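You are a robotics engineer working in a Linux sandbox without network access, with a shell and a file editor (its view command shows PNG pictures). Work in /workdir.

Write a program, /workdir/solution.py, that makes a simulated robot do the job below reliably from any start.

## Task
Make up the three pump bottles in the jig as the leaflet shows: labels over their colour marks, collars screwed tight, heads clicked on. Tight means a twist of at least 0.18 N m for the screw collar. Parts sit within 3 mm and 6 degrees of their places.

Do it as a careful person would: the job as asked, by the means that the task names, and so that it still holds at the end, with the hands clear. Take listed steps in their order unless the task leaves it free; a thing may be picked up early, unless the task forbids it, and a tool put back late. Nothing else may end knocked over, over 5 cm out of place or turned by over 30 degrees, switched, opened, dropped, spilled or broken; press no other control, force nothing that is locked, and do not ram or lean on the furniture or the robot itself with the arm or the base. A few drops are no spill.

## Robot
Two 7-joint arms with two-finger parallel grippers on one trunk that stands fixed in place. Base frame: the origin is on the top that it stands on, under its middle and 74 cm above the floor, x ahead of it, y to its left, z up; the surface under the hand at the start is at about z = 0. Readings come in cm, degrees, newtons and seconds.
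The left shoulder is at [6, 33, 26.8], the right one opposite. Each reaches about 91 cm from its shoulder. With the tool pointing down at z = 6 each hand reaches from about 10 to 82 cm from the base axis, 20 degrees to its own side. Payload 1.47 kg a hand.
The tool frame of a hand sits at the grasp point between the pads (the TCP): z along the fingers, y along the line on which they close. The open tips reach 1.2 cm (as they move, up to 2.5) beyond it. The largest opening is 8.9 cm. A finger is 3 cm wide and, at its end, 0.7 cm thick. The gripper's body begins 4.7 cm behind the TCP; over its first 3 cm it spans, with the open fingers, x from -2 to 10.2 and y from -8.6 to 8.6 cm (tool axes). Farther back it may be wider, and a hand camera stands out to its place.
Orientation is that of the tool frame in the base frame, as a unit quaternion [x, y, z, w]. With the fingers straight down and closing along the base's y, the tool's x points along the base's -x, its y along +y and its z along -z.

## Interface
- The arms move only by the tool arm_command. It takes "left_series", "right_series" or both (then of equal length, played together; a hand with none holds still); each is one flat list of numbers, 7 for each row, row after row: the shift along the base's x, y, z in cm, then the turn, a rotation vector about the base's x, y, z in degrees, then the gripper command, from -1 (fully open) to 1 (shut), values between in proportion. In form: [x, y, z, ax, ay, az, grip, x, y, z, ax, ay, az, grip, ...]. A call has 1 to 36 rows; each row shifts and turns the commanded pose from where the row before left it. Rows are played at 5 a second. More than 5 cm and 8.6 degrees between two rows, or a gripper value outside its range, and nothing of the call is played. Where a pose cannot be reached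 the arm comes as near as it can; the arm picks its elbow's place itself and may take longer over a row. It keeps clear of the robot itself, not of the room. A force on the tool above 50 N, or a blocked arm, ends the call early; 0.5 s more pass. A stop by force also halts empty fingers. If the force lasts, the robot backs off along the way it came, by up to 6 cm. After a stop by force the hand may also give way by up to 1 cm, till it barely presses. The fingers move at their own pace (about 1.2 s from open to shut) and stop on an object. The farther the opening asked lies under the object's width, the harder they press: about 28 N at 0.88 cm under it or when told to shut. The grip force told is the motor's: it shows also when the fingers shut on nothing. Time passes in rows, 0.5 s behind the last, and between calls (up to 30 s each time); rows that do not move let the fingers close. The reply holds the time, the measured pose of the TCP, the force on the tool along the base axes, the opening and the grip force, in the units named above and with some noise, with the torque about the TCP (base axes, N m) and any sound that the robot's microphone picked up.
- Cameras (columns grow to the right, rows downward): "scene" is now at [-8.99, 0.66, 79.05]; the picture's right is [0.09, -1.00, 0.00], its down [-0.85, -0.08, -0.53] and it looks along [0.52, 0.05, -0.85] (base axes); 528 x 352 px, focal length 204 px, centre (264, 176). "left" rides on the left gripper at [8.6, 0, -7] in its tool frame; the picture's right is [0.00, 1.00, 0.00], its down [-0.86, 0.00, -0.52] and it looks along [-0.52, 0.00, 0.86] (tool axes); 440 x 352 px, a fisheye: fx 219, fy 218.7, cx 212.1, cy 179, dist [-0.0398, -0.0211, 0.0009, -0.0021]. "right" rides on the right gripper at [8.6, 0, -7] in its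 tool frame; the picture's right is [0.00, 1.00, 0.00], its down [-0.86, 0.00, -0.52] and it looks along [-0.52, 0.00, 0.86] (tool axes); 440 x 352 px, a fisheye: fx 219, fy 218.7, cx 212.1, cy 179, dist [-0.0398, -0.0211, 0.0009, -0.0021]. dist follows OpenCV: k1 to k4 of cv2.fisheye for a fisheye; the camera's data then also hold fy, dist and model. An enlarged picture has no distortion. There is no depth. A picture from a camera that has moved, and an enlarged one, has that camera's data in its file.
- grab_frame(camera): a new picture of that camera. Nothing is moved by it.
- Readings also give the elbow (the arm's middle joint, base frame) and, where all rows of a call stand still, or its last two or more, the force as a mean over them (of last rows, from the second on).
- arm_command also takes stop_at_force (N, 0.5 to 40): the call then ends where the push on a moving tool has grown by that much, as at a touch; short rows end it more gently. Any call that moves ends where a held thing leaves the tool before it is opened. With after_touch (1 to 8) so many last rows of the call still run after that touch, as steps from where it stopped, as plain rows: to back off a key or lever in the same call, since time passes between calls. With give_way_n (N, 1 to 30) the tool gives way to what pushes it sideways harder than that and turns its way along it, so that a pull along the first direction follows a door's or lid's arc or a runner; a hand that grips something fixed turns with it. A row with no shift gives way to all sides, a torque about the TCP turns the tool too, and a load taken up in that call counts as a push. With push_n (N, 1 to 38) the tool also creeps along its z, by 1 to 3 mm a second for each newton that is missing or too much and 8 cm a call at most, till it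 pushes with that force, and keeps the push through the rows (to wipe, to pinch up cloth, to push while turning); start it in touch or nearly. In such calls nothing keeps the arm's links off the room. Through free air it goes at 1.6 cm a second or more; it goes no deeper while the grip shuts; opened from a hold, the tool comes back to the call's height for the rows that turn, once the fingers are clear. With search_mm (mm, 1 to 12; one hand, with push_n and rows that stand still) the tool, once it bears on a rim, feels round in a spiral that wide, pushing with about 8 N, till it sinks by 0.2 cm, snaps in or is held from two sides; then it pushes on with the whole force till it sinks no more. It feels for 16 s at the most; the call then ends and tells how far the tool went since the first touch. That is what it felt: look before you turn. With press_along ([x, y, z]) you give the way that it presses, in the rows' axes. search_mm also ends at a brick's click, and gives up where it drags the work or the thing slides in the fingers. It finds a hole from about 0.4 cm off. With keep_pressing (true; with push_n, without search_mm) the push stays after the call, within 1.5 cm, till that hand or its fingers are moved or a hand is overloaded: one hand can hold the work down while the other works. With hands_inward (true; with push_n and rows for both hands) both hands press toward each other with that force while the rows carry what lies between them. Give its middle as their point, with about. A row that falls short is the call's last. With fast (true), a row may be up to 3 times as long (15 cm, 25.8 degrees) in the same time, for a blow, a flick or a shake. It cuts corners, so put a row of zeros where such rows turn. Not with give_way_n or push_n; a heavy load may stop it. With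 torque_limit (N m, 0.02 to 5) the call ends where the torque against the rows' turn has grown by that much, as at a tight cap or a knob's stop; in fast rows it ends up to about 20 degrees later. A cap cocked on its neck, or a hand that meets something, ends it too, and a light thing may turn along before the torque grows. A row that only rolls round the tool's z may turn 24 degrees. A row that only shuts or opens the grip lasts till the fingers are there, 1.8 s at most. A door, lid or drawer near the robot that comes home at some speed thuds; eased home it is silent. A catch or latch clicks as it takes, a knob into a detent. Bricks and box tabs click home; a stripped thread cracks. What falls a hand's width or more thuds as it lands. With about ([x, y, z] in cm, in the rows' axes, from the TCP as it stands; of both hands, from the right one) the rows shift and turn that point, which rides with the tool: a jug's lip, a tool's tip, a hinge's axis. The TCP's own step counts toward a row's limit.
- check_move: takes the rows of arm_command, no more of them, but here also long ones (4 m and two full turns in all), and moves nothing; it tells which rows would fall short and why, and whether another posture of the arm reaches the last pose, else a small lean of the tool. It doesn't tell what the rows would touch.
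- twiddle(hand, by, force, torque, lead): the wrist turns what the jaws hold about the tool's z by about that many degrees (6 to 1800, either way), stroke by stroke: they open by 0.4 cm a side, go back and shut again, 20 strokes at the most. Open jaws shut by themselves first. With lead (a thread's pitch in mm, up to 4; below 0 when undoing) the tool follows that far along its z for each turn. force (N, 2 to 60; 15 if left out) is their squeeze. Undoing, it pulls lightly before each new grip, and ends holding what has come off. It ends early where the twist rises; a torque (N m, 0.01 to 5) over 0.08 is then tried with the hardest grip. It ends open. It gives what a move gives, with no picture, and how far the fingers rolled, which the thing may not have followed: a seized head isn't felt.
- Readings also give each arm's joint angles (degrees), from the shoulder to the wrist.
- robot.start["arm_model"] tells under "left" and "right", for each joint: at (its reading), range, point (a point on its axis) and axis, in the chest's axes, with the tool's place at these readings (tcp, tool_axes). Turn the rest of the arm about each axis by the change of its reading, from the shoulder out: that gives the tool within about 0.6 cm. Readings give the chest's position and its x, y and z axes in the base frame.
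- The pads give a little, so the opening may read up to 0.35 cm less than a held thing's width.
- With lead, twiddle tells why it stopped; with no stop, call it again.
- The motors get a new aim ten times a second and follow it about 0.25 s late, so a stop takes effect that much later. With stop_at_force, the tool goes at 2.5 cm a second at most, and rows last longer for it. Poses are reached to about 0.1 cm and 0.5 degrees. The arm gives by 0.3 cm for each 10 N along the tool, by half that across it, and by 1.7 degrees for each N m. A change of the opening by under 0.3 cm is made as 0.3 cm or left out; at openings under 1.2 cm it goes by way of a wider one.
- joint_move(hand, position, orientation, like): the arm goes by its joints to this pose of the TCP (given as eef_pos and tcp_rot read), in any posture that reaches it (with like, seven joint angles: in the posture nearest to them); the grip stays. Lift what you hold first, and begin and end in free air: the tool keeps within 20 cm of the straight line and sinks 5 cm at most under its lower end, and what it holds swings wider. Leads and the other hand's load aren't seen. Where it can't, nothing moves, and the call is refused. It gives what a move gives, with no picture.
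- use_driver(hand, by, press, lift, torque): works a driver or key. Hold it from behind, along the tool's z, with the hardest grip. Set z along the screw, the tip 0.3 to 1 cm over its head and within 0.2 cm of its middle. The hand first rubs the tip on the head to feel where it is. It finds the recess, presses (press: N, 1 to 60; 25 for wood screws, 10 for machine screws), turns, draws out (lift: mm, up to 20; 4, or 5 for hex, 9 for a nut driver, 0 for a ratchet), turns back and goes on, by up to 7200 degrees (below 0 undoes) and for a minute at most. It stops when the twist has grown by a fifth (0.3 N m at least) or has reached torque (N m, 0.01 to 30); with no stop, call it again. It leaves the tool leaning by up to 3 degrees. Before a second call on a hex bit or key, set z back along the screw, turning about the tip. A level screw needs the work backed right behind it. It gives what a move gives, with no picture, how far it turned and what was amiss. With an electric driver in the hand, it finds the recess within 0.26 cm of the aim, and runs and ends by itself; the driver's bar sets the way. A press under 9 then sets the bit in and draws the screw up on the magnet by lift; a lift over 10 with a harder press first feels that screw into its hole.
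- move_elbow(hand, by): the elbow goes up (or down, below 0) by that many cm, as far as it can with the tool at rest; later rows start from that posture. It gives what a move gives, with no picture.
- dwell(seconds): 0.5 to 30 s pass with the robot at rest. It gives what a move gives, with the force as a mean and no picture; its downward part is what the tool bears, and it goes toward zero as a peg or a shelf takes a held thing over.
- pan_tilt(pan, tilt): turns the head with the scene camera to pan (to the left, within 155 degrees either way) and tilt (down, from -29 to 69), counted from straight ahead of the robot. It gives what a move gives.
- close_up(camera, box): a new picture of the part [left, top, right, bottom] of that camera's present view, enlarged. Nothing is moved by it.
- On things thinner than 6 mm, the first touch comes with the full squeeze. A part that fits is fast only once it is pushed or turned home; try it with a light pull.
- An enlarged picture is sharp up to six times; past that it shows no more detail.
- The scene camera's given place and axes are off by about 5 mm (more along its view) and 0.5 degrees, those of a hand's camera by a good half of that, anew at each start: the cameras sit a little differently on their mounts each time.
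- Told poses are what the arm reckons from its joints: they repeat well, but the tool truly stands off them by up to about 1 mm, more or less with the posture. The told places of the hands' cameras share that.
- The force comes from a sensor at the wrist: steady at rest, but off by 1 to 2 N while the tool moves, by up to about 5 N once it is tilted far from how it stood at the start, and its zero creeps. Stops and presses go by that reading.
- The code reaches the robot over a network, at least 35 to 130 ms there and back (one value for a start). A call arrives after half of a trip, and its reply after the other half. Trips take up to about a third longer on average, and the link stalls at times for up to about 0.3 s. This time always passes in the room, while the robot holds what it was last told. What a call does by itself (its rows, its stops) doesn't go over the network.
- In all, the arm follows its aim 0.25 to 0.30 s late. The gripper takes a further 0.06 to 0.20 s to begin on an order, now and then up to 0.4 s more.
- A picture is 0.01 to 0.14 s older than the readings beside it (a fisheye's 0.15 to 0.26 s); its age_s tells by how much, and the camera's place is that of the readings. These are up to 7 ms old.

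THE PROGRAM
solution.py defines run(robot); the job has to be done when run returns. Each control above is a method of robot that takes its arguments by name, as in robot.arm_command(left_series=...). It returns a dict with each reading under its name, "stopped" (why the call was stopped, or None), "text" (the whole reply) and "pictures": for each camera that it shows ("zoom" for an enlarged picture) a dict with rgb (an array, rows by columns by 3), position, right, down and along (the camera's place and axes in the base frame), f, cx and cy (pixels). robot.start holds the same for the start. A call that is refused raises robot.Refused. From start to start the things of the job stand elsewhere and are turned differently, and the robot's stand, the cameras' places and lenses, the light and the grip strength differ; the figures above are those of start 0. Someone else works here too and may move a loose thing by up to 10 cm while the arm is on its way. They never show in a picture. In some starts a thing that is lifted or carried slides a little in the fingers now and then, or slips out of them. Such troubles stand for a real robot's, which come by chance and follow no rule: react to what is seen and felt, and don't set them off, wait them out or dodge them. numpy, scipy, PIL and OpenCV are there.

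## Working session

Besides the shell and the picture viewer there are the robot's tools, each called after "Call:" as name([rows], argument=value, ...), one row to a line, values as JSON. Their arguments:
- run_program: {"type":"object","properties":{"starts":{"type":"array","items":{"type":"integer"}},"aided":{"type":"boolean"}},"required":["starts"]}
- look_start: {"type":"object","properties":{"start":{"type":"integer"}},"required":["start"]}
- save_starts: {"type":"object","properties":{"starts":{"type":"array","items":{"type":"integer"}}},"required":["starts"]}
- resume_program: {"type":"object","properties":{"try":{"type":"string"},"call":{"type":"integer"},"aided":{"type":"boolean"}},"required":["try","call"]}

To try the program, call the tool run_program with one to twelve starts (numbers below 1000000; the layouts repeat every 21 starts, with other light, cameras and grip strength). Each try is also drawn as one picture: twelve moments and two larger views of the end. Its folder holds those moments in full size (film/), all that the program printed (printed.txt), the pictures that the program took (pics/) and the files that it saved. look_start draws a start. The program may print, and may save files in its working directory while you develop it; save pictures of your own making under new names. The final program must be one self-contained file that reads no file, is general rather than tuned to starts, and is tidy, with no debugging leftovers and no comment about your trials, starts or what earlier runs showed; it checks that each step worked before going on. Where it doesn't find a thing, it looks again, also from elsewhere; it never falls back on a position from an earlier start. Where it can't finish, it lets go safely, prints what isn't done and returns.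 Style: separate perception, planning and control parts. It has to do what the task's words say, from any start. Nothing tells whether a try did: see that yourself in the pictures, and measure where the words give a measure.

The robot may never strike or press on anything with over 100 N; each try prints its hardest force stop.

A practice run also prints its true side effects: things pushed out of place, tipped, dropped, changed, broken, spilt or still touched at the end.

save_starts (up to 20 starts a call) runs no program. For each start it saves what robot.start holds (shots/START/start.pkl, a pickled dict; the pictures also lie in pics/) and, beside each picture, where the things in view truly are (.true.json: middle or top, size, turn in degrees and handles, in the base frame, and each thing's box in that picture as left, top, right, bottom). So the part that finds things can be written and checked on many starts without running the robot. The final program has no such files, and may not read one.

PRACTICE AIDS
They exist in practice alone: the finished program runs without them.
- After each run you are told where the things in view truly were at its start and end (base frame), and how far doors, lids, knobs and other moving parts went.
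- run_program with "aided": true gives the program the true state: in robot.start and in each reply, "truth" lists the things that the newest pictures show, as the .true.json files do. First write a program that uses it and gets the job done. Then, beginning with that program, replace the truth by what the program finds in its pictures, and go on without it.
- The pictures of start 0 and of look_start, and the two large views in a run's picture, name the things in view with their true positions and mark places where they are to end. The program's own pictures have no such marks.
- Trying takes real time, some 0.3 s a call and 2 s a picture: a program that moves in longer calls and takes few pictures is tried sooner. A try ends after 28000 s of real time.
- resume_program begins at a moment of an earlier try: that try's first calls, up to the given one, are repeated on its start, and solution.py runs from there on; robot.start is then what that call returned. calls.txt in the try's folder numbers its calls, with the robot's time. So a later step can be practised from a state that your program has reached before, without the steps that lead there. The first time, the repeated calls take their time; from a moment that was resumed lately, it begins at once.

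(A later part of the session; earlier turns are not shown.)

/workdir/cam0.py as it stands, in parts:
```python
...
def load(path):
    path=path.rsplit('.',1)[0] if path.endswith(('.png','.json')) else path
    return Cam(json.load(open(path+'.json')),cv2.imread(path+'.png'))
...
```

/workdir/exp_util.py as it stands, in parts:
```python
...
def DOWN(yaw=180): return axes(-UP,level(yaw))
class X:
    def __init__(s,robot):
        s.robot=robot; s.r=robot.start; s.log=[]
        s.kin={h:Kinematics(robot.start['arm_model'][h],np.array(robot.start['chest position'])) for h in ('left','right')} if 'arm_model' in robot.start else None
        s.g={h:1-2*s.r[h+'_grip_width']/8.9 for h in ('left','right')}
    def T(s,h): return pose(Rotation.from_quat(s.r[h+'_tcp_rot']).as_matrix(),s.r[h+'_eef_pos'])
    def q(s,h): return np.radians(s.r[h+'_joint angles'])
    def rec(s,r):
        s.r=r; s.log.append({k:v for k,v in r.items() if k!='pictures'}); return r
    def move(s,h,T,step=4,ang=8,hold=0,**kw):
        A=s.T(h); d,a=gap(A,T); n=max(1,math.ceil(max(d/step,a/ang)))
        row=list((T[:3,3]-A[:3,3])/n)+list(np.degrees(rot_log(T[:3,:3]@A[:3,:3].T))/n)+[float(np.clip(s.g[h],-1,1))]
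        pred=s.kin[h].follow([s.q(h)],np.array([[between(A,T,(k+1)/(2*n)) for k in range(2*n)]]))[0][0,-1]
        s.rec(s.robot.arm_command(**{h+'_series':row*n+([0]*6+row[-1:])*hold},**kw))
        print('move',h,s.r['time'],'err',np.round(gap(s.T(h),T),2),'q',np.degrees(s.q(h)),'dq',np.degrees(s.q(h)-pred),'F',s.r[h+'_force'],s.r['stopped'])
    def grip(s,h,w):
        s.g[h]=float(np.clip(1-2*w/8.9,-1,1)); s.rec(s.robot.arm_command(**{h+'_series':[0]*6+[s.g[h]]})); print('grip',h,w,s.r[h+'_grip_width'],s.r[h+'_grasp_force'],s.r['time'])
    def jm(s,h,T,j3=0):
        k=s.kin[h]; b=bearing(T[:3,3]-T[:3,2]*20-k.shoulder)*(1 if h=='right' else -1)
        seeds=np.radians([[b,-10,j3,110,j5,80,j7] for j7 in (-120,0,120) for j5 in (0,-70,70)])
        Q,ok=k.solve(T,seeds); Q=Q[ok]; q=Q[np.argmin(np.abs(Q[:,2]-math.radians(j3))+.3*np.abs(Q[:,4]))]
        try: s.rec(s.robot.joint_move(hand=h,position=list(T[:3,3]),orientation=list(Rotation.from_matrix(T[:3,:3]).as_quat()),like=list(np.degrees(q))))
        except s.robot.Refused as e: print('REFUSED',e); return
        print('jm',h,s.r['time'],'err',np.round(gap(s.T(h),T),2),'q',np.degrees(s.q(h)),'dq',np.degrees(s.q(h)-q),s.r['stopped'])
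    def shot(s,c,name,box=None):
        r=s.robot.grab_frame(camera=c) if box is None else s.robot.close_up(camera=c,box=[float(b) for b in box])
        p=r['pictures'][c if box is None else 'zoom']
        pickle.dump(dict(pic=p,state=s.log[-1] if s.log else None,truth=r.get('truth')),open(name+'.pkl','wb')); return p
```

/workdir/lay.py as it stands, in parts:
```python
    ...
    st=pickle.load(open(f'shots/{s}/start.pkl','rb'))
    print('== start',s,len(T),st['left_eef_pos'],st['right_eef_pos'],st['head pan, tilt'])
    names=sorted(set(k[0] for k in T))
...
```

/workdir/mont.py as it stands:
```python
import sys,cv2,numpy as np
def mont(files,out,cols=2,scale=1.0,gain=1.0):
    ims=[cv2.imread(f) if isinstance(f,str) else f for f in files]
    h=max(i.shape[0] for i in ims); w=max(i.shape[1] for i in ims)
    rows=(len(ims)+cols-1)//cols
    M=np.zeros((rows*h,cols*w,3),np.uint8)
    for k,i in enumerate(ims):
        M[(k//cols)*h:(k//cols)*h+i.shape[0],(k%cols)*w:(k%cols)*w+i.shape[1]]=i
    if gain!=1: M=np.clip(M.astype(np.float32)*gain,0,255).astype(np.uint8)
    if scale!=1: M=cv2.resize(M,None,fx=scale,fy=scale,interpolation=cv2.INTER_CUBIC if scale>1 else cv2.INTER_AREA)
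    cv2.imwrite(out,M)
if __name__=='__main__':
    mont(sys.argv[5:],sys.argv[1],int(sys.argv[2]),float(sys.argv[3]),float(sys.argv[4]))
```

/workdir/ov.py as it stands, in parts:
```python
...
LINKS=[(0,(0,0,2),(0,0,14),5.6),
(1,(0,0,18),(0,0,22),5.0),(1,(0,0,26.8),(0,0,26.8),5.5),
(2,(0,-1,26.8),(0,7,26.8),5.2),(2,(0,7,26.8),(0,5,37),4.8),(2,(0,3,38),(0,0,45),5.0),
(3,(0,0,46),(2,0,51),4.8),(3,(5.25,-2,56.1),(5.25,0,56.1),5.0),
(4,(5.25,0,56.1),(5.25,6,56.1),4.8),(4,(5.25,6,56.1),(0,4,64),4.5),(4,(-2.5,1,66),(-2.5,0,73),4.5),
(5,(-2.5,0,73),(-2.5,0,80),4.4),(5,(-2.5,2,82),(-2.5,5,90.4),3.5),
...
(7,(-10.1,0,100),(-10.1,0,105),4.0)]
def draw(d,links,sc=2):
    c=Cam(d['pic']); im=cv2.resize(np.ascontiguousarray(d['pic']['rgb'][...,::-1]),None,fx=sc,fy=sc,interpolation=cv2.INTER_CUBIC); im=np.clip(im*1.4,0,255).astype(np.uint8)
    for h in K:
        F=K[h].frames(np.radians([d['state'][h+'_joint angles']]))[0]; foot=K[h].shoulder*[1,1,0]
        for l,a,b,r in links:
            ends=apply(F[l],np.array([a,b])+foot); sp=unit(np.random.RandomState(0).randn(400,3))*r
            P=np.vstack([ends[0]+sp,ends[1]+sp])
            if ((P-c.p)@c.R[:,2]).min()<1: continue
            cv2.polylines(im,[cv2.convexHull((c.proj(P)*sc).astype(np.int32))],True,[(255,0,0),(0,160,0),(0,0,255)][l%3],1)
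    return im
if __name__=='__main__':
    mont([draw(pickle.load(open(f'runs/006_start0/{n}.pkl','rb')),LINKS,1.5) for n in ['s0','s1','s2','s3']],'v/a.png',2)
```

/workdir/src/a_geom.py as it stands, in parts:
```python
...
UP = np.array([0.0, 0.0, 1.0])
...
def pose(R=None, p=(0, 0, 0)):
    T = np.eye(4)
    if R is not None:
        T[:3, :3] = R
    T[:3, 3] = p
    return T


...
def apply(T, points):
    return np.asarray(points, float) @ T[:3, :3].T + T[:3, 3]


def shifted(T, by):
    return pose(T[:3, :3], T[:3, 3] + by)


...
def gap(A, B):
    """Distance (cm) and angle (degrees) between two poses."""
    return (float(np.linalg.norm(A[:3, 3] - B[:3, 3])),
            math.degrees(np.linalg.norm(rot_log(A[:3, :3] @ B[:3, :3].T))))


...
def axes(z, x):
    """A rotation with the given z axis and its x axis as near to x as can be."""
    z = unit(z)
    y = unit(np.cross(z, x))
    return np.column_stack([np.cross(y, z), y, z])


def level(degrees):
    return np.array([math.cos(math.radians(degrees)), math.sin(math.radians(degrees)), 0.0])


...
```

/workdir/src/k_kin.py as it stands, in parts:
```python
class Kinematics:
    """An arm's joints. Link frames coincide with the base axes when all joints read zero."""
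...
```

View /workdir/v/a.png

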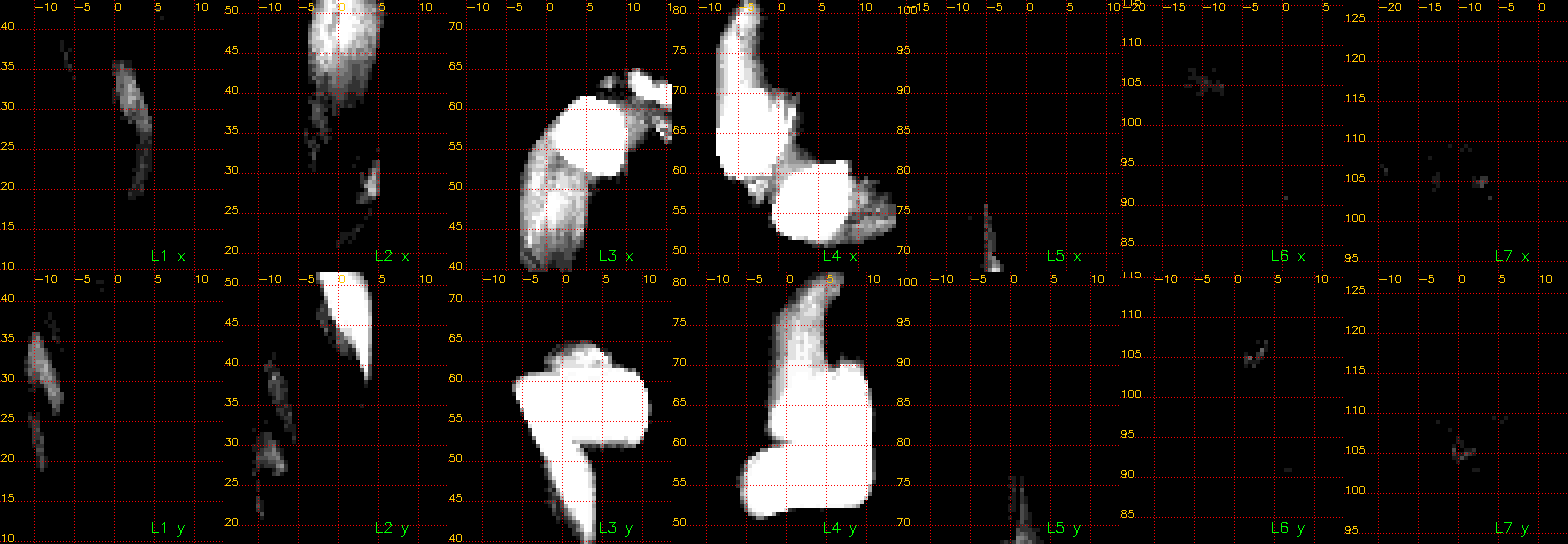

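View /workdir/v/b.png

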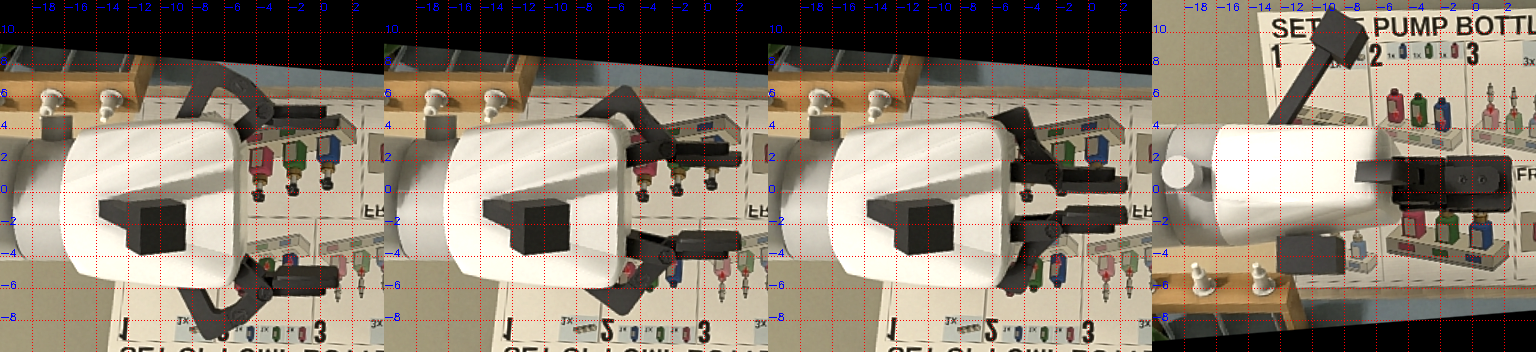

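```bash
cd /workdir; python3 - <<'E'
import re
s=open('ov.py').read()
a=s.index('LINKS=['); b=s.index('def draw')
s=s[:a]+'''LINKS=[(0,(0,0,2),(0,0,14),5.6),(1,(0,0,16),(0,0,27),5.4),
(2,(0,-7.5,26.8),(0,-7.5,42),5.0),(2,(0,-7.5,42),(0,0,42),5.0),
(3,(0,0,44),(1,-1,53),4.8),(3,(5.25,-2,56.1),(5.25,6.5,56.1),5.0),
(4,(5.25,6.5,56.1),(-2.5,6.5,65.5),4.9),(4,(-2.5,6.5,65.5),(-2.5,0,65.5),4.7),(4,(-2.5,0,65.5),(-2.5,0,76),4.4),
(5,(-2.5,1,77),(-2.5,7,84),3.8),(5,(-2.5,7,84),(-2.5,6.5,90.4),4.0),
(6,(-2.5,4,90.4),(-2.5,0,90.4),4.2),(6,(-2.5,0,90.4),(-10.1,0,90.4),4.3),(6,(-10.1,0,90.4),(-10.1,0,99),4.1)]
'''+s[b:]
s=s.replace("np.array([a,b])+foot","np.array([a,b])*[1,1 if h=='left' else -1,1]+foot")
s=s.replace("""f'runs/006_start0/{n}.pkl','rb')),LINKS,1.5) for n in ['s0','s1','s2','s3']],'v/a.png',2)""","""f'runs/{n}.pkl','rb')),LINKS,1.0) for n in ['006_start0/s0','006_start0/s1','006_start0/s2']+['007_start5/h%d'%i for i in (1,5,9,14,22,30)]],'v/a.png',3)""")
open('ov.py','w').write(s)
E
python3 ov.py
```

```text
(no output)
```

View /workdir/v/a.png

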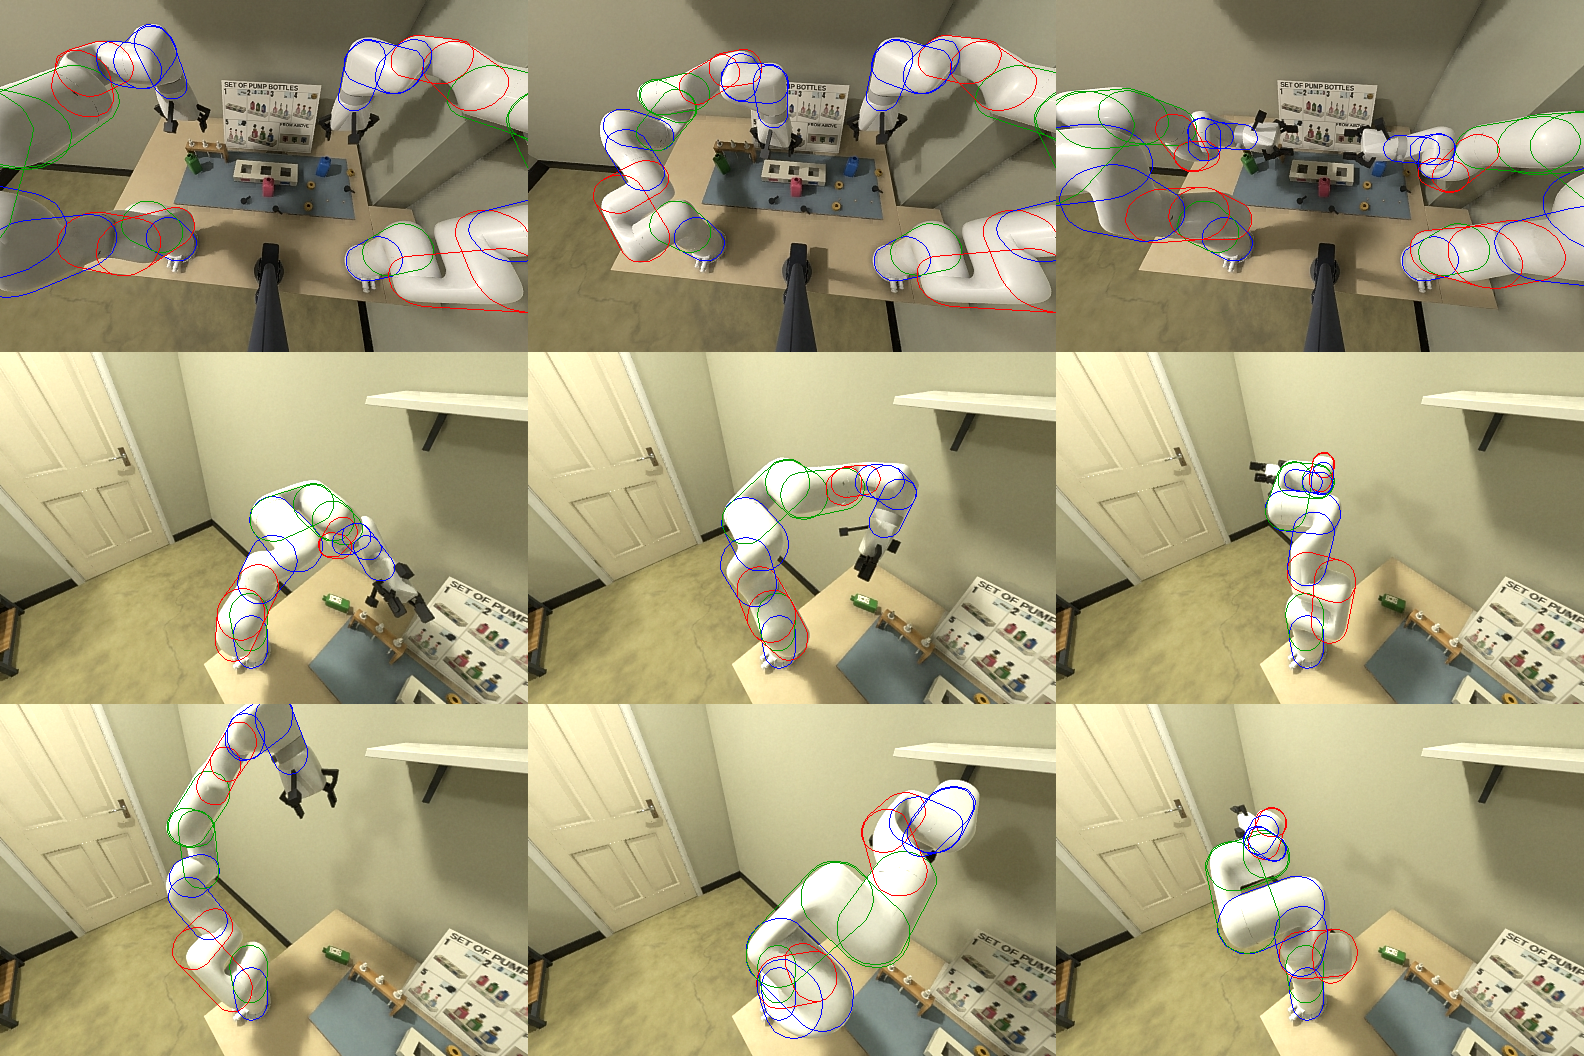

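```bash
cd /workdir
cat >> exp_util.py <<'E'
def zoom(x,cam,name,pt,size):
    T=x.T(cam); p=apply(T,[8.6,0,-7]); R=T[:3,:3]@np.array([[0,1,0],[-.856,0,-.518],[-.518,0,.856]]).T
    c=(np.array(pt,float)-p)@R; r=np.hypot(c[0],c[1]); t=math.atan2(r,c[2]); td=t*(1-.0398*t*t-.0211*t**4)
    u,v=219*td*c[0]/r+212.1,219*td*c[1]/r+179; h=219*size/2/np.linalg.norm(c)
    return x.shot(cam,name,[max(u-h*1.25,0),max(v-h,0),min(u+h*1.25,440),min(v+h,352)])
def info(x,h): 
    print('   ',x.r[h+'_eef_pos'],'F',x.r[h+'_force'],'M',x.r[h+'_wrist_torque'],'w',x.r[h+'_grip_width'],x.r[h+'_grasp_force'],[l for l in x.r['text'].split('\n') if not l.startswith(('left','right','chest','head pan','time','hardest','stops so'))])
E
cat > exp3.py <<'E'
def run(robot):
    x=X(robot); R='right'; L='left'
    x.jm(L,pose(DOWN(0),[35,30,30])); x.jm(R,pose(DOWN(0),[35,-25,30]))
    def side(name,pt,size):
        zoom(x,L,name,pt,size)
    LV=pose(axes([0,-1,0],UP),[33,8,17])
    # blue bottle, label at -40
    x.move(R,pose(DOWN(50),[29.4,-12.9,20])); p=zoom(x,R,'b0',[29.4,-12.9,7],16); print({k:v for k,v in p.items() if k!='rgb'})
    x.grip(R,6.5); x.move(R,pose(DOWN(50),[29.4,-12.9,9])); x.grip(R,0); x.shot(R,'b1')
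    x.move(R,pose(DOWN(50),[29.4,-12.9,20])); x.move(R,pose(DOWN(-90),[39,-14,20])); 
    x.move(R,pose(DOWN(-90),[39,-14,14.5])); x.move(R,pose(DOWN(-90),[39,-14,8]),step=.5,stop_at_force=6); info(x,R)
    x.grip(R,6.5); x.move(R,pose(DOWN(-90),[39,-14,24])); zoom(x,R,'b2',[39,-14,11],8); x.shot(R,'b3')
    x.move(R,pose(DOWN(0),[35,-30,30]))
    # insert
    x.move(L,pose(DOWN(-30),[46,15.5,22])); x.grip(L,3.5); zoom(x,L,'i0',[46,15.5,12],7)
    x.move(L,pose(DOWN(-30),[46,15.5,13.6])); x.grip(L,0); zoom(x,L,'i1',[46,15.5,12],7); x.shot(L,'i2')
    x.move(L,pose(DOWN(-30),[46,15.5,26])); x.move(L,pose(DOWN(-30),[36,5,32])); 
    x.jm(R,pose(axes([0,1,0],UP),[36,-16,19])); zoom(x,R,'i3',[36,5,27],15); zoom(x,R,'i4',[36,5,30],7)
    x.jm(R,pose(DOWN(0),[30,-38,30]))
    x.move(L,pose(DOWN(-30),[39,-14,27])); zoom(x,L,'i5',[39,-14,15],10); x.move(L,pose(DOWN(-30),[39,-14,14]),step=1,stop_at_force=4); info(x,L)
    x.grip(L,3.5); x.move(L,pose(DOWN(-30),[39,-14,24])); zoom(x,L,'i6',[39,-14,14],8)
    x.move(L,pose(DOWN(0),[35,30,30])); x.grip(L,8.9)
    # collar
    x.move(R,pose(DOWN(60),[42.6,-34.4,25]));x.move(R,pose(DOWN(60),[42.6,-34.4,10])); x.grip(R,4.6); zoom(x,R,'c0',[42.6,-34.4,2],5)
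    x.move(R,pose(DOWN(60),[42.6,-34.4,3.8])); x.grip(R,0); zoom(x,R,'c1',[42.6,-34.4,2],5)
    x.move(R,pose(DOWN(60),[42.6,-34.4,26])); x.move(R,pose(DOWN(0),[33,-8,28]))
    x.jm(L,pose(axes([0,-1,0],UP),[33,8,17.5])); side('c2',[33,-8,26.2],5); x.move(L,pose(axes([0,-1,0],UP),[33,8,17.5])@pose(None,[0,0,0])); x.move(R,pose(DOWN(0),[33,-8,40])); side('c3',[33,-8,38.2],5)
    side('a0',[39,-14,12],14)
    x.move(R,pose(DOWN(0),[39,-14,21])); side('a1',[39,-14,15],10)
    x.move(R,pose(DOWN(0),[39,-14,12]),step=.4,stop_at_force=4); info(x,R); side('a2',[39,-14,14],8)
E
cat src/a_geom.py src/k_kin.py exp_util.py exp3.py > solution.py
cat > show.py <<'E'
import pickle,sys,numpy as np
from mont import mont
run=sys.argv[1]; cols=int(sys.argv[2])
mont([np.ascontiguousarray(pickle.load(open(f'{run}/{n}.pkl','rb'))['pic']['rgb'][...,::-1]) for n in sys.argv[3:]],'v/a.png',cols,0.9,1.5)
E
```

```text
(no output)
```

Call:
run_program(starts=[17])

```text
start 17: the program crashed; ended at 83 s after 52 calls; force stops 0; side effects: pump collar2 is still touched; picture: runs/008_start17/film.png
truly, at the start (base frame, cm): pink refill bottle middle [25.2, 6.2, 6.3], turned 177.0 degrees; pump insert middle [46.0, 27.5, 7.7], turned -90.0 degrees; green refill bottle middle [23.7, 23.3, 6.3], turned 89.0 degrees; pump insert middle [46.0, 21.5, 7.7], turned -90.0 degrees; blue refill bottle middle [29.4, -12.9, 6.3], turned 50.0 degrees; pump insert middle [46.0, 15.5, 7.7], turned -90.0 degrees; screw collar middle [48.5, -34.6, 1.8], turned -27.0 degrees; pump head middle [49.6, -7.9, 2.2], turned -106.0 degrees; screw collar middle [24.1, -39.4, 1.8], turned 177.0 degrees; pump head middle [46.8, -14.5, 2.2], turned -179.0 degrees; screw collar middle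 [42.6, -34.4, 1.8], turned -155.0 degrees; pump head middle [44.6, -25.3, 2.2], turned 19.0 degrees; bottle jig middle [39.0, -5.5, 3.1], turned -90.0 degrees; pump kit board middle [37.0, -5.5, 5.2], turned -90.0 degrees; pump bottle leaflet middle [64.1, -6.4, 13.3], turned -88.0 degrees
truly, at the end (base frame, cm): pink refill bottle middle [25.2, 6.2, 6.3], turned 177.0 degrees; pump insert middle [46.0, 27.5, 7.7], turned -90.0 degrees; green refill bottle middle [23.7, 23.3, 6.3], turned 89.0 degrees; pump insert middle [46.0, 21.5, 7.7], turned -90.0 degrees; blue refill bottle middle [39.0, -14.1, 7.7], turned -90.0 degrees; pump insert middle [39.1, -14.1, 10.5], turned -90.0 degrees; screw collar middle [48.5, -34.6, 1.8], turned -27.0 degrees; pump head middle [49.6, -7.9, 2.2], turned -106.0 degrees; screw collar middle [24.1, -39.4, 1.8], turned 177.0 degrees; pump head middle [46.8, -14.5, 2.2], turned -179.0 degrees; screw collar middle [33.0, -8.1, 38.1], turned 145.0 degrees; pump head middle [44.6, -25.3, 2.2], turned 19.0 degrees; bottle jig middle [39.0, -5.5, 3.1], turned -90.0 degrees; pump kit board middle [37.0, -5.5, 5.2], turned -90.0 degrees; pump bottle leaflet middle [64.1, -6.4, 13.3], turned -88.0 degrees
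0.35] F [-0.2, -0.1, -0.6] None
grip right 4.6 4.6 0.1 69.6
move right 70.7 err [0.11 0.26] q [  8.    3.6 -10.  150.3   1.9  26.2 -63.7] dq [-0.17  0.26  0.14 -0.14  0.57 -0.07 -0.56] F [-0.4, -0.2, -0.3] None
grip right 0 3.04 27.6 72.2
move right 74.1 err [0.05 0.28] q [  7.4 -21.4  -8.3 132.6  -3.5  68.8 -59.1] dq [-0.26  0.01  0.32 -0.05 -0.13  0.23  0.05] F [-0.1, -0.3, -0.7] None
move right 76.3 err [0.06 0.41] q [ 10.  -24.2  28.  128.9  11.2  73.2  32.7] dq [ 0.26  0.32  0.04 -0.32 -0.53  0.14  0.65] F [0.0, 0.1, -0.2] None
jm left 80.5 err [0.06 0.36] q [   7.1    5.4   -6.4  158.3   90.6   90.4 -163.5] dq [ 0.85  0.2  -0.87 -0.31 -0.26  0.13  0.27] None
move left 81.4 err [0.04 0.34] q [   7.1    5.    -6.4  158.9   91.1   90.3 -164.2] dq [-0.01 -0.2  -0.01  0.29  0.22 -0.05 -0.43] F [0.3, -0.7, -0.3] None
move right 82.6 err [0.05 0.11] q [  9.2 -22.4  25.3 108.1   9.5  92.2  33.1] dq [ 0.28 -0.05 -0.33  0.02  0.03 -0.02 -0.12] F [0.0, -0.4, -0.6] None
Traceback (most recent call last):
  File "solution.py", line 218, in run
    x.jm(L,pose(axes([0,-1,0],UP),[33,8,17.5])); side('c2',[33,-8,26.2],5); x.move(L,pose(axes([0,-1,0],UP),[33,8,17.5])@pose(None,[0,0,0])); x.move(R,pose(DOWN(0),[33,-8,40])); side('c3',[33,-8,38.2],5)
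                                                                                                                                                                                  ~~~~^^^^^^^^^^^^^^^^^^^^^
  File "solution.py", line 196, in side
    zoom(x,L,name,pt,size)
    ~~~~^^^^^^^^^^^^^^^^^^
  File "solution.py", line 189, in zoom
    return x.shot(cam,name,[max(u-h*1.25,0),max(v-h,0),min(u+h*1.25,440),min(v+h,352)])
           ~~~~~~^^^^^^^^^^^^^^^^^^^^^^^^^^^^^^^^^^^^^^^^^^^^^^^^^^^^^^^^^^^^^^^^^^^^^^
  File "solution.py", line 182, in shot
    r=s.robot.grab_frame(camera=c) if box is None else s.robot.close_up(camera=c,box=[float(b) for b in box])
                                                       ~~~~~~~~~~~~~~~~^^^^^^^^^^^^^^^^^^^^^^^^^^^^^^^^^^^^^^
Refused: -10.335637109541182 is not a number from 0 to 352
```

```bash
cd /workdir; grep -v '^move.*None$' runs/008_start17/printed.txt | grep -v '^jm' | head -20 | cut -c1-420; python3 show.py runs/008_start17 4 b0 b1 b2 i0 i1 i3 i4 i5 i6 c0 c1 c2
```

```text
{'position': array([34.91, -6.18, 26.88]), 'right': array([ 0.77, -0.64,  0.  ]), 'down': array([-0.55, -0.65,  0.52]), 'along': array([-0.33, -0.4 , -0.85]), 'f': 386.6, 'cx': 220.6, 'cy': 292.9, 'age_s': 0.222}
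grip right 6.5 6.49 0.0 11.5
grip right 0 4.4 27.6 14.9
move right 24.2 err [2.45 0.2 ] q [  0.7  -5.8  29.5 145.2   4.5  39.9 116.8] dq [ 0.47 -3.99 -0.34 -1.26  2.94  4.79 -1.98] F [0.4, 1.6, 0.4] stopped in row 11 (right hand): the force on the tool changed by as much as was asked; the commanded pose now lies on the row's line, as far along as the tool got
    [39.05, -13.92, 10.45] F [0.4, 1.6, 0.4] M [0.11, -0.1, 0.05] w 4.4 27.3 ["stopped in row 11 (right hand): the force on the tool changed by as much as was asked; the commanded pose now lies on the row's line, as far along as the tool got"]
grip right 6.5 6.49 0.1 25.4
grip left 3.5 3.52 0.1 34.9
grip left 0 1.36 28.1 37.9
move left 56.1 err [2.46 0.21] q [ 32.9  25.1  26.   97.  -12.3  60.5  32.7] dq [-0.22 -1.87  0.31 -1.68  1.2   3.08 -1.  ] F [-0.4, -0.3, 0.6] stopped in row 12 (left hand): the force on the tool changed by as much as was asked; the commanded pose now lies on the row's line, as far along as the tool got
    [39.08, -13.95, 16.46] F [-0.4, -0.3, 0.6] M [-0.01, -0.03, 0.0] w 1.36 27.6 ["stopped in row 12 (left hand): the force on the tool changed by as much as was asked; the commanded pose now lies on the row's line, as far along as the tool got"]
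grip left 3.5 3.52 0.1 57.3
grip left 8.9 8.89 0.1 64.7
grip right 4.6 4.6 0.1 69.6
grip right 0 3.04 27.6 72.2
Traceback (most recent call last):
  File "solution.py", line 218, in run
```

View /workdir/v/a.png

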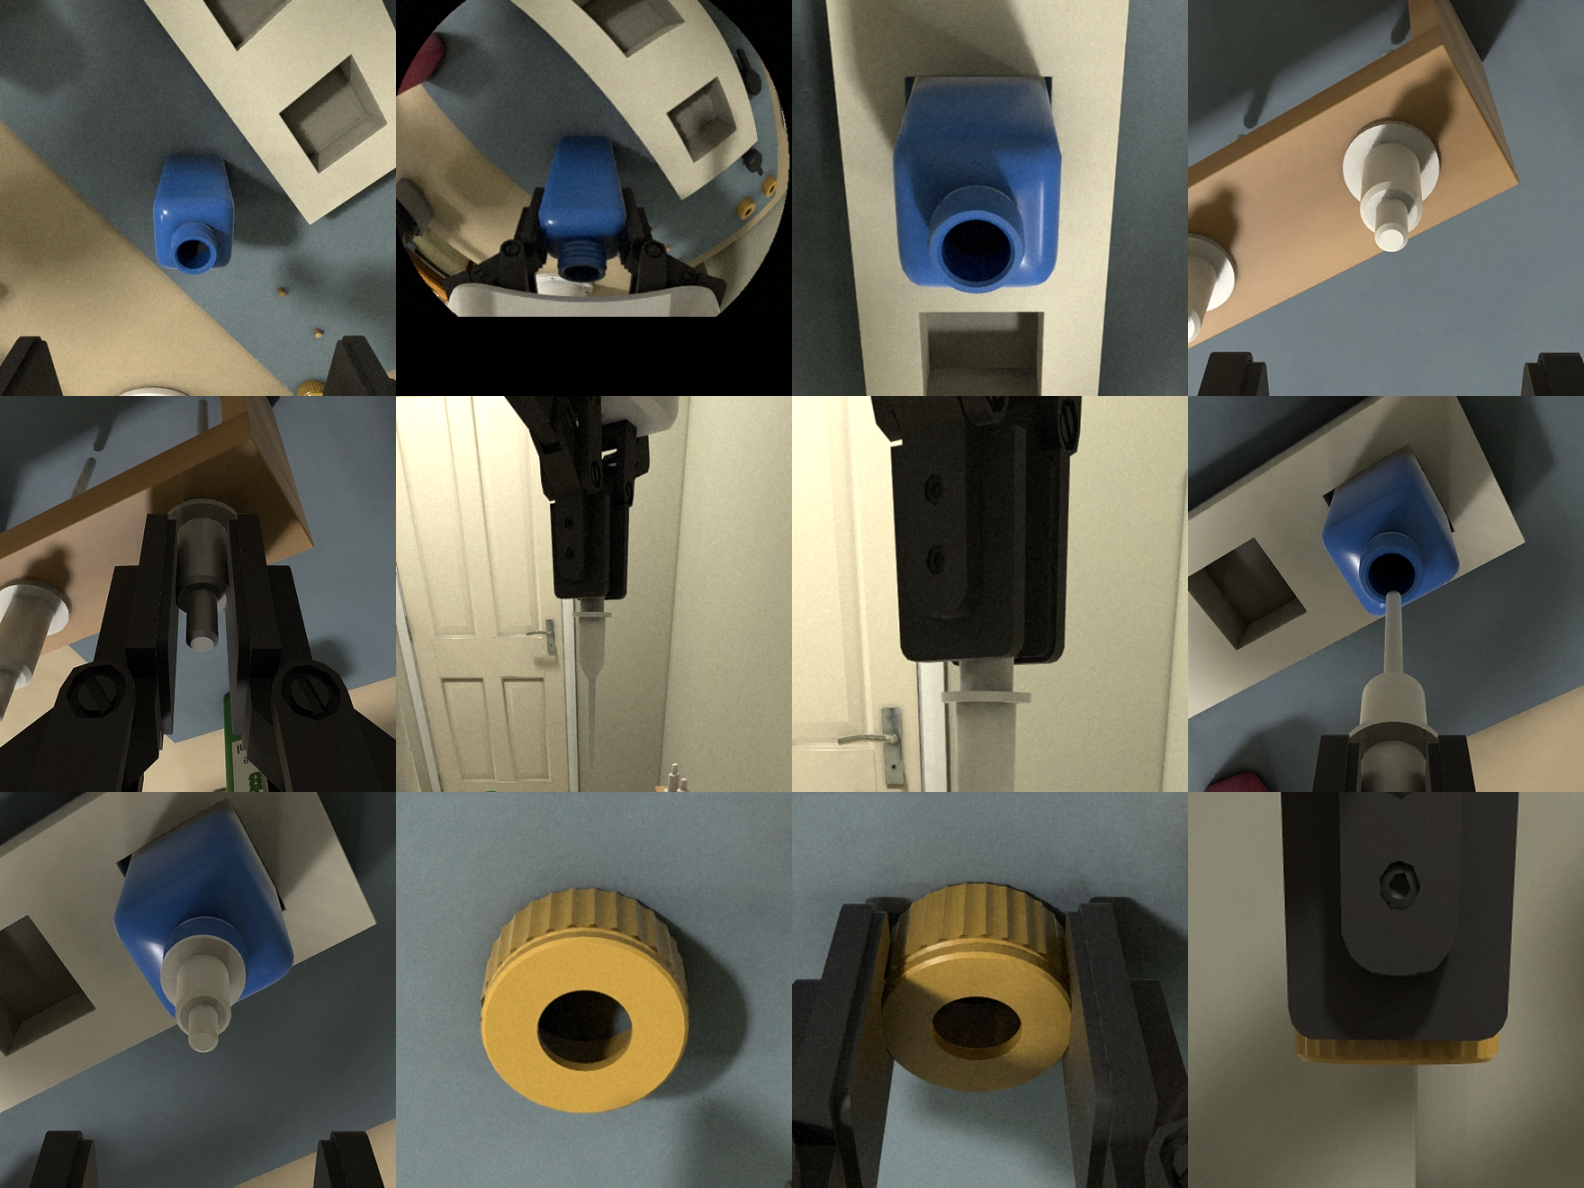

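```bash
cd /workdir; tail -7 runs/008_start17/calls.txt; python3 - <<'E'
import pickle
d=pickle.load(open('runs/008_start17/c0.pkl','rb')); print({k:v for k,v in d['pic'].items() if k!='rgb'},d['state']['right_eef_pos'],d['state']['right_tcp_rot'])
st=pickle.load(open('shots/17/start.pkl','rb'))
s=open('exp_util.py').read()
s=s.replace("Kinematics(robot.start['arm_model'][h],np.array(robot.start['chest position'])) for h in ('left','right')} if 'arm_model' in robot.start else None","Kinematics(robot.start.get('arm_model',AM)[h],np.array([0,0,26.81])) for h in ('left','right')}")
s=s.replace("s.g={h:1-2*s.r[h+'_grip_width']/8.9 for","s.g={h:1 if s.r[h+'_grasp_force']>10 else 1-2*s.r[h+'_grip_width']/8.9 for")
s="AM="+repr(st['arm_model'])+"\n"+s
s=s.replace("        print('move',h,","        if s.r['stopped'] or gap(s.T(h),T)[0]>.3: print('move',h,").replace("        print('jm',h,","        if s.r['stopped']: print('jm',h,")
open('exp_util.py','w').write(s)
E
cat > exp4.py <<'E'
def run(robot):
    x=X(robot); R='right'; L='left'; print([k for k in robot.start if 'arm' in k])
    def side(name,pt,size): zoom(x,L,name,pt,size)
    x.move(R,pose(DOWN(0),[33,-8,32.5])); side('c3',[33,-8,30.7],5)
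    x.move(L,pose(axes([0,-1,-.3],UP),[39,2,9.5]))
    x.move(R,pose(DOWN(0),[39.05,-14.05,22]));  side('a0',[39,-14,12],14); side('a1',[39,-14,14.5],6); zoom(x,R,'a2',[39,-14,18],8)
    x.move(R,pose(DOWN(0),[39.05,-14.05,14]),step=.4,stop_at_force=4); info(x,R); side('a3',[39,-14,14],8)
    x.rec(robot.arm_command(right_series=[0,0,0,0,0,0,1]*5,push_n=8,search_mm=3)); info(x,R);side('a4',[39,-14,14],8)
    for i in range(3):
        x.rec(robot.twiddle(hand=R,by=720,force=20,torque=0.25,lead=3)); info(x,R); print(x.r['time'],np.degrees(x.q(R))); side(f't{i}',[39,-14,14],8)
E
cat src/a_geom.py src/k_kin.py exp_util.py exp4.py > solution.py
```

```text
45 72.2 s close_up
46 74.1 s arm_command
47 76.3 s arm_command
48 80.5 s joint_move
49 80.5 s close_up
50 81.4 s arm_command
51 82.6 s arm_command
{'position': array([ 46.82, -26.88,  17.03]), 'right': array([ 8.661e-01, -4.997e-01, -6.000e-04]), 'down': array([-0.4285, -0.7431,  0.5139]), 'along': array([-0.2574, -0.4449, -0.8578]), 'f': 1197.1, 'cx': 215.6, 'cy': 250.4, 'age_s': 0.22} [42.54, -34.38, 10.08] [0.866, 0.5, 0.002, -0.001]
```

Call:
resume_program(try="runs/008_start17", call=51)

```text
start 17: the program ran to its end; ended at 202 s after 17 calls; force stops 0; side effects: none; picture: runs/009_start17/film.png
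truly, at the start (base frame, cm): pink refill bottle middle [25.2, 6.2, 6.3], turned 177.0 degrees; pump insert middle [46.0, 27.5, 7.7], turned -90.0 degrees; green refill bottle middle [23.7, 23.3, 6.3], turned 89.0 degrees; pump insert middle [46.0, 21.5, 7.7], turned -90.0 degrees; blue refill bottle middle [29.4, -12.9, 6.3], turned 50.0 degrees; pump insert middle [46.0, 15.5, 7.7], turned -90.0 degrees; screw collar middle [48.5, -34.6, 1.8], turned -27.0 degrees; pump head middle [49.6, -7.9, 2.2], turned -106.0 degrees; screw collar middle [24.1, -39.4, 1.8], turned 177.0 degrees; pump head middle [46.8, -14.5, 2.2], turned -179.0 degrees; screw collar middle [42.6, -34.4, 1.8], turned -155.0 degrees; pump head middle [44.6, -25.3, 2.2], turned 19.0 degrees; bottle jig middle [39.0, -5.5, 3.1], turned -90.0 degrees; pump kit board middle [37.0, -5.5, 5.2], turned -90.0 degrees; pump bottle leaflet middle [64.1, -6.4, 13.3], turned -88.0 degrees
truly, at the end (base frame, cm): pink refill bottle middle [25.2, 6.2, 6.3], turned 177.0 degrees; pump insert middle [46.0, 27.5, 7.7], turned -90.0 degrees; green refill bottle middle [23.7, 23.3, 6.3], turned 89.0 degrees; pump insert middle [46.0, 21.5, 7.7], turned -90.0 degrees; blue refill bottle middle [39.0, -14.1, 7.7], turned -90.0 degrees; pump insert middle [39.1, -14.0, 10.5], turned -90.0 degrees; screw collar middle [48.5, -34.6, 1.8], turned -27.0 degrees; pump head middle [49.6, -7.9, 2.2], turned -106.0 degrees; screw collar middle [24.1, -39.4, 1.8], turned 177.0 degrees; pump head middle [46.8, -14.5, 2.2], turned -179.0 degrees; screw collar middle [39.0, -14.1, 12.7], turned -52.0 degrees; pump head middle [44.6, -25.3, 2.2], turned 19.0 degrees; bottle jig middle [39.0, -5.5, 3.1], turned -90.0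 degrees; pump kit board middle [37.0, -5.5, 5.2], turned -90.0 degrees; pump bottle leaflet middle [64.1, -6.4, 13.3], turned -88.0 degrees
['arm_model']
move right 91.0 err [1.39 0.16] q [  6.1 -12.1  23.3 141.8   6.3  49.4  24.9] dq [ 0.24 -1.62 -0.5  -1.14  0.52  2.59 -0.44] F [-0.1, -0.2, 0.3] stopped in row 18 (right hand): the force on the tool changed by as much as was asked; the commanded pose now lies on the row's line, as far along as the tool got
    [39.09, -14.0, 15.39] F [-0.1, -0.2, 0.3] M [0.03, -0.02, 0.0] w 3.04 27.9 ["stopped in row 18 (right hand): the force on the tool changed by as much as was asked; the commanded pose now lies on the row's line, as far along as the tool got"]
    [39.04, -13.78, 15.39] F [-1.4, -4.0, 11.3] M [-0.13, -0.03, -0.04] w 3.04 28.1 ['the right tool went since the first touch: [-0.12, 0.14, -0.01]']
    [39.06, -13.84, 15.17] F [0.2, -0.1, -0.5] M [0.01, 0.04, -0.01] w 4.6 0.0 ['fingers rolled: 720.0', 'strokes: 6']
161.4 [ -7.3 -12.7  36.5 141.1  10.3  50.3  21. ]
    [39.13, -14.03, 15.0] F [-0.2, -0.2, -0.5] M [0.04, -0.01, -0.01] w 4.6 0.0 ['fingers rolled: 178.0', 'strokes: 4', 'stopped: the twist at the wrist rose to the torque asked for']
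188.2 [ -9.4 -12.7  38.4 141.1  10.7  50.3  39.8]
    [39.12, -14.0, 14.98] F [0.4, 0.1, -0.1] M [-0.02, 0.07, -0.01] w 4.69 0.1 ['fingers rolled: 2.0', 'strokes: 2', 'stopped: the twist at the wrist rose to the torque asked for']
201.6 [-10.  -12.8  39.  141.1  11.1  50.2  49. ]
```

```bash
cd /workdir; python3 show.py runs/009_start17 4 c3 a0 a1 a2 a3 a4 t0 t1
```

```text
(no output)
```

View /workdir/v/a.png

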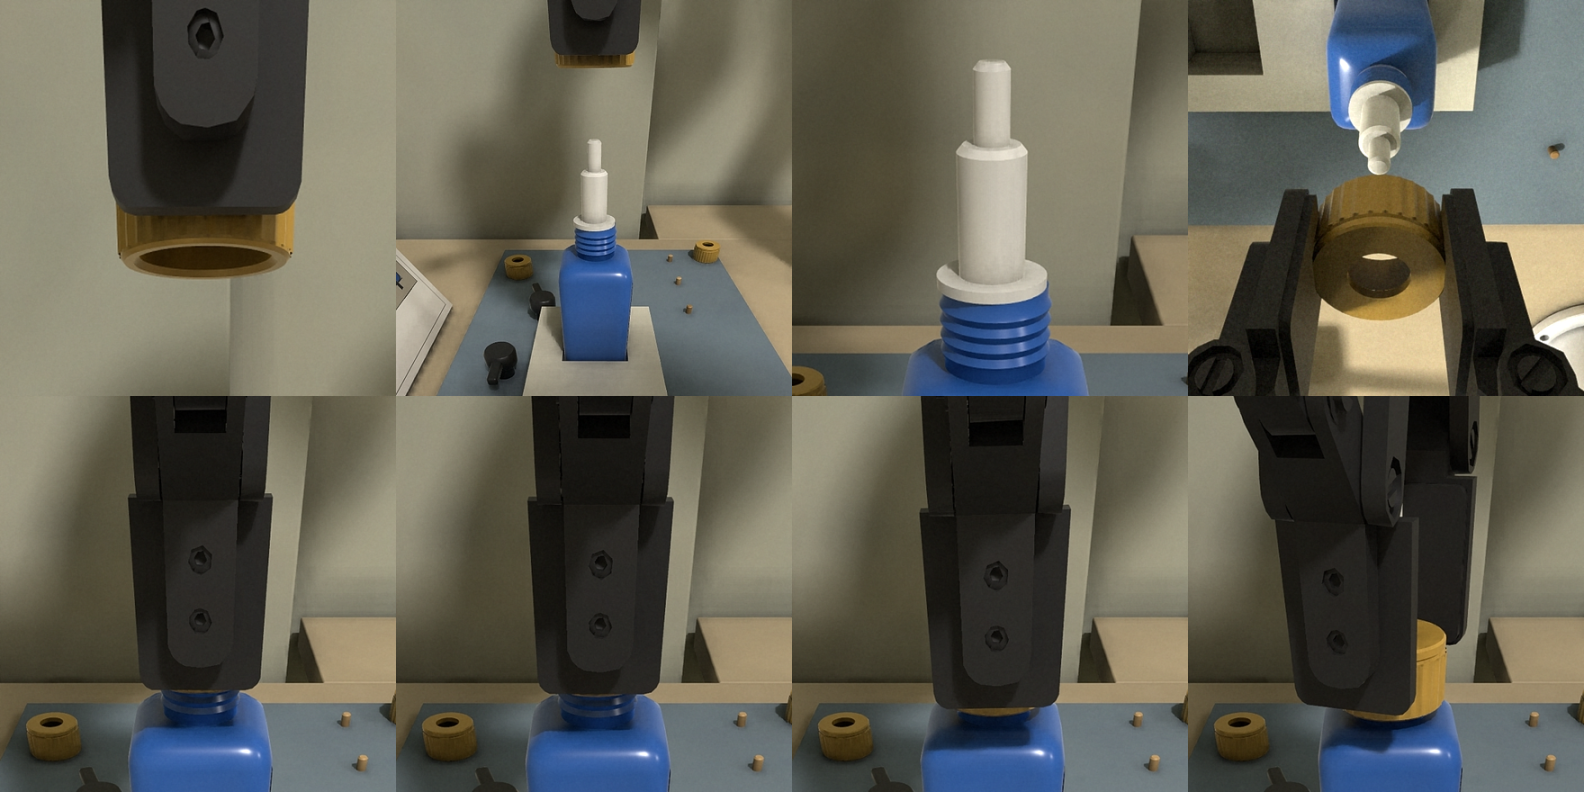

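```bash
cd /workdir
tail -3 runs/009_start17/calls.txt; cat > exp5.py <<'E'
def run(robot):
    x=X(robot); R='right'; L='left'
    def side(name,pt,size): zoom(x,L,name,pt,size)
    T=x.T(R); x.move(R,pose(T[:3,:3],[39.1,-14,24])); x.grip(R,4.4); side('k0',[39,-14,14.5],6);zoom(x,R,'k1',[39,-14,14],8)
    d=level(19-90); c=np.array([44.6,-25.3,0])-1.05*d
    x.move(R,pose(DOWN(-71),c+[0,0,24])); x.move(R,pose(DOWN(-71),c+[0,0,10])); zoom(x,R,'h0',c+d+[0,0,2],7)
    x.move(R,pose(DOWN(-71),c+[0,0,4.3])); x.grip(R,0); zoom(x,R,'h1',c+d+[0,0,2],7)
    x.move(R,pose(DOWN(-71),c+[0,0,24])); x.move(R,pose(DOWN(-71),[39,-14,24])); side('h2',[39,-14,21],7)
    x.move(R,pose(DOWN(90),[39,-14,24])); side('h3',[39,-14,21],7)
    x.move(R,pose(DOWN(0),[39,-14,24])); side('h4',[39,-14,21],7)
    x.move(R,pose(DOWN(-150),[39.07,-14.03,22])); side('h5',[39,-14,18],7); zoom(x,R,'h6',[39,-14,18],8)
    x.move(R,pose(DOWN(-150),[39.07,-14.03,17]),step=.3,stop_at_force=3); info(x,R); side('h7',[39,-14,17],7)
    for i in range(14):
        x.rec(robot.arm_command(right_series=[0,0,-.15,0,0,0,1]+[0,0,0,0,0,0,1]*2)); info(x,R)
        if x.r[R+'_force'][2]>36: break
    side('h8',[39,-14,17],7)
    for i in range(12):
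        x.rec(robot.arm_command(right_series=[0,0,.15,0,0,0,1]+[0,0,0,0,0,0,1]*2)); info(x,R)
        if x.r[R+'_force'][2]<-3: break
    x.grip(R,4.5); T=x.T(R); x.move(R,shifted(T,[0,0,6])); side('h9',[39,-14,16],7)
    x.move(R,pose(DOWN(0),[39.1,-14.03,26])); x.move(R,pose(DOWN(30),[39.1,-14.03,15.6+3]));x.move(R,pose(DOWN(30),[39.1,-14.03,26]))
E
cat src/a_geom.py src/k_kin.py exp_util.py exp5.py > solution.py
```

```text
66 188.3 s close_up
67 201.6 s twiddle
68 201.6 s close_up
```

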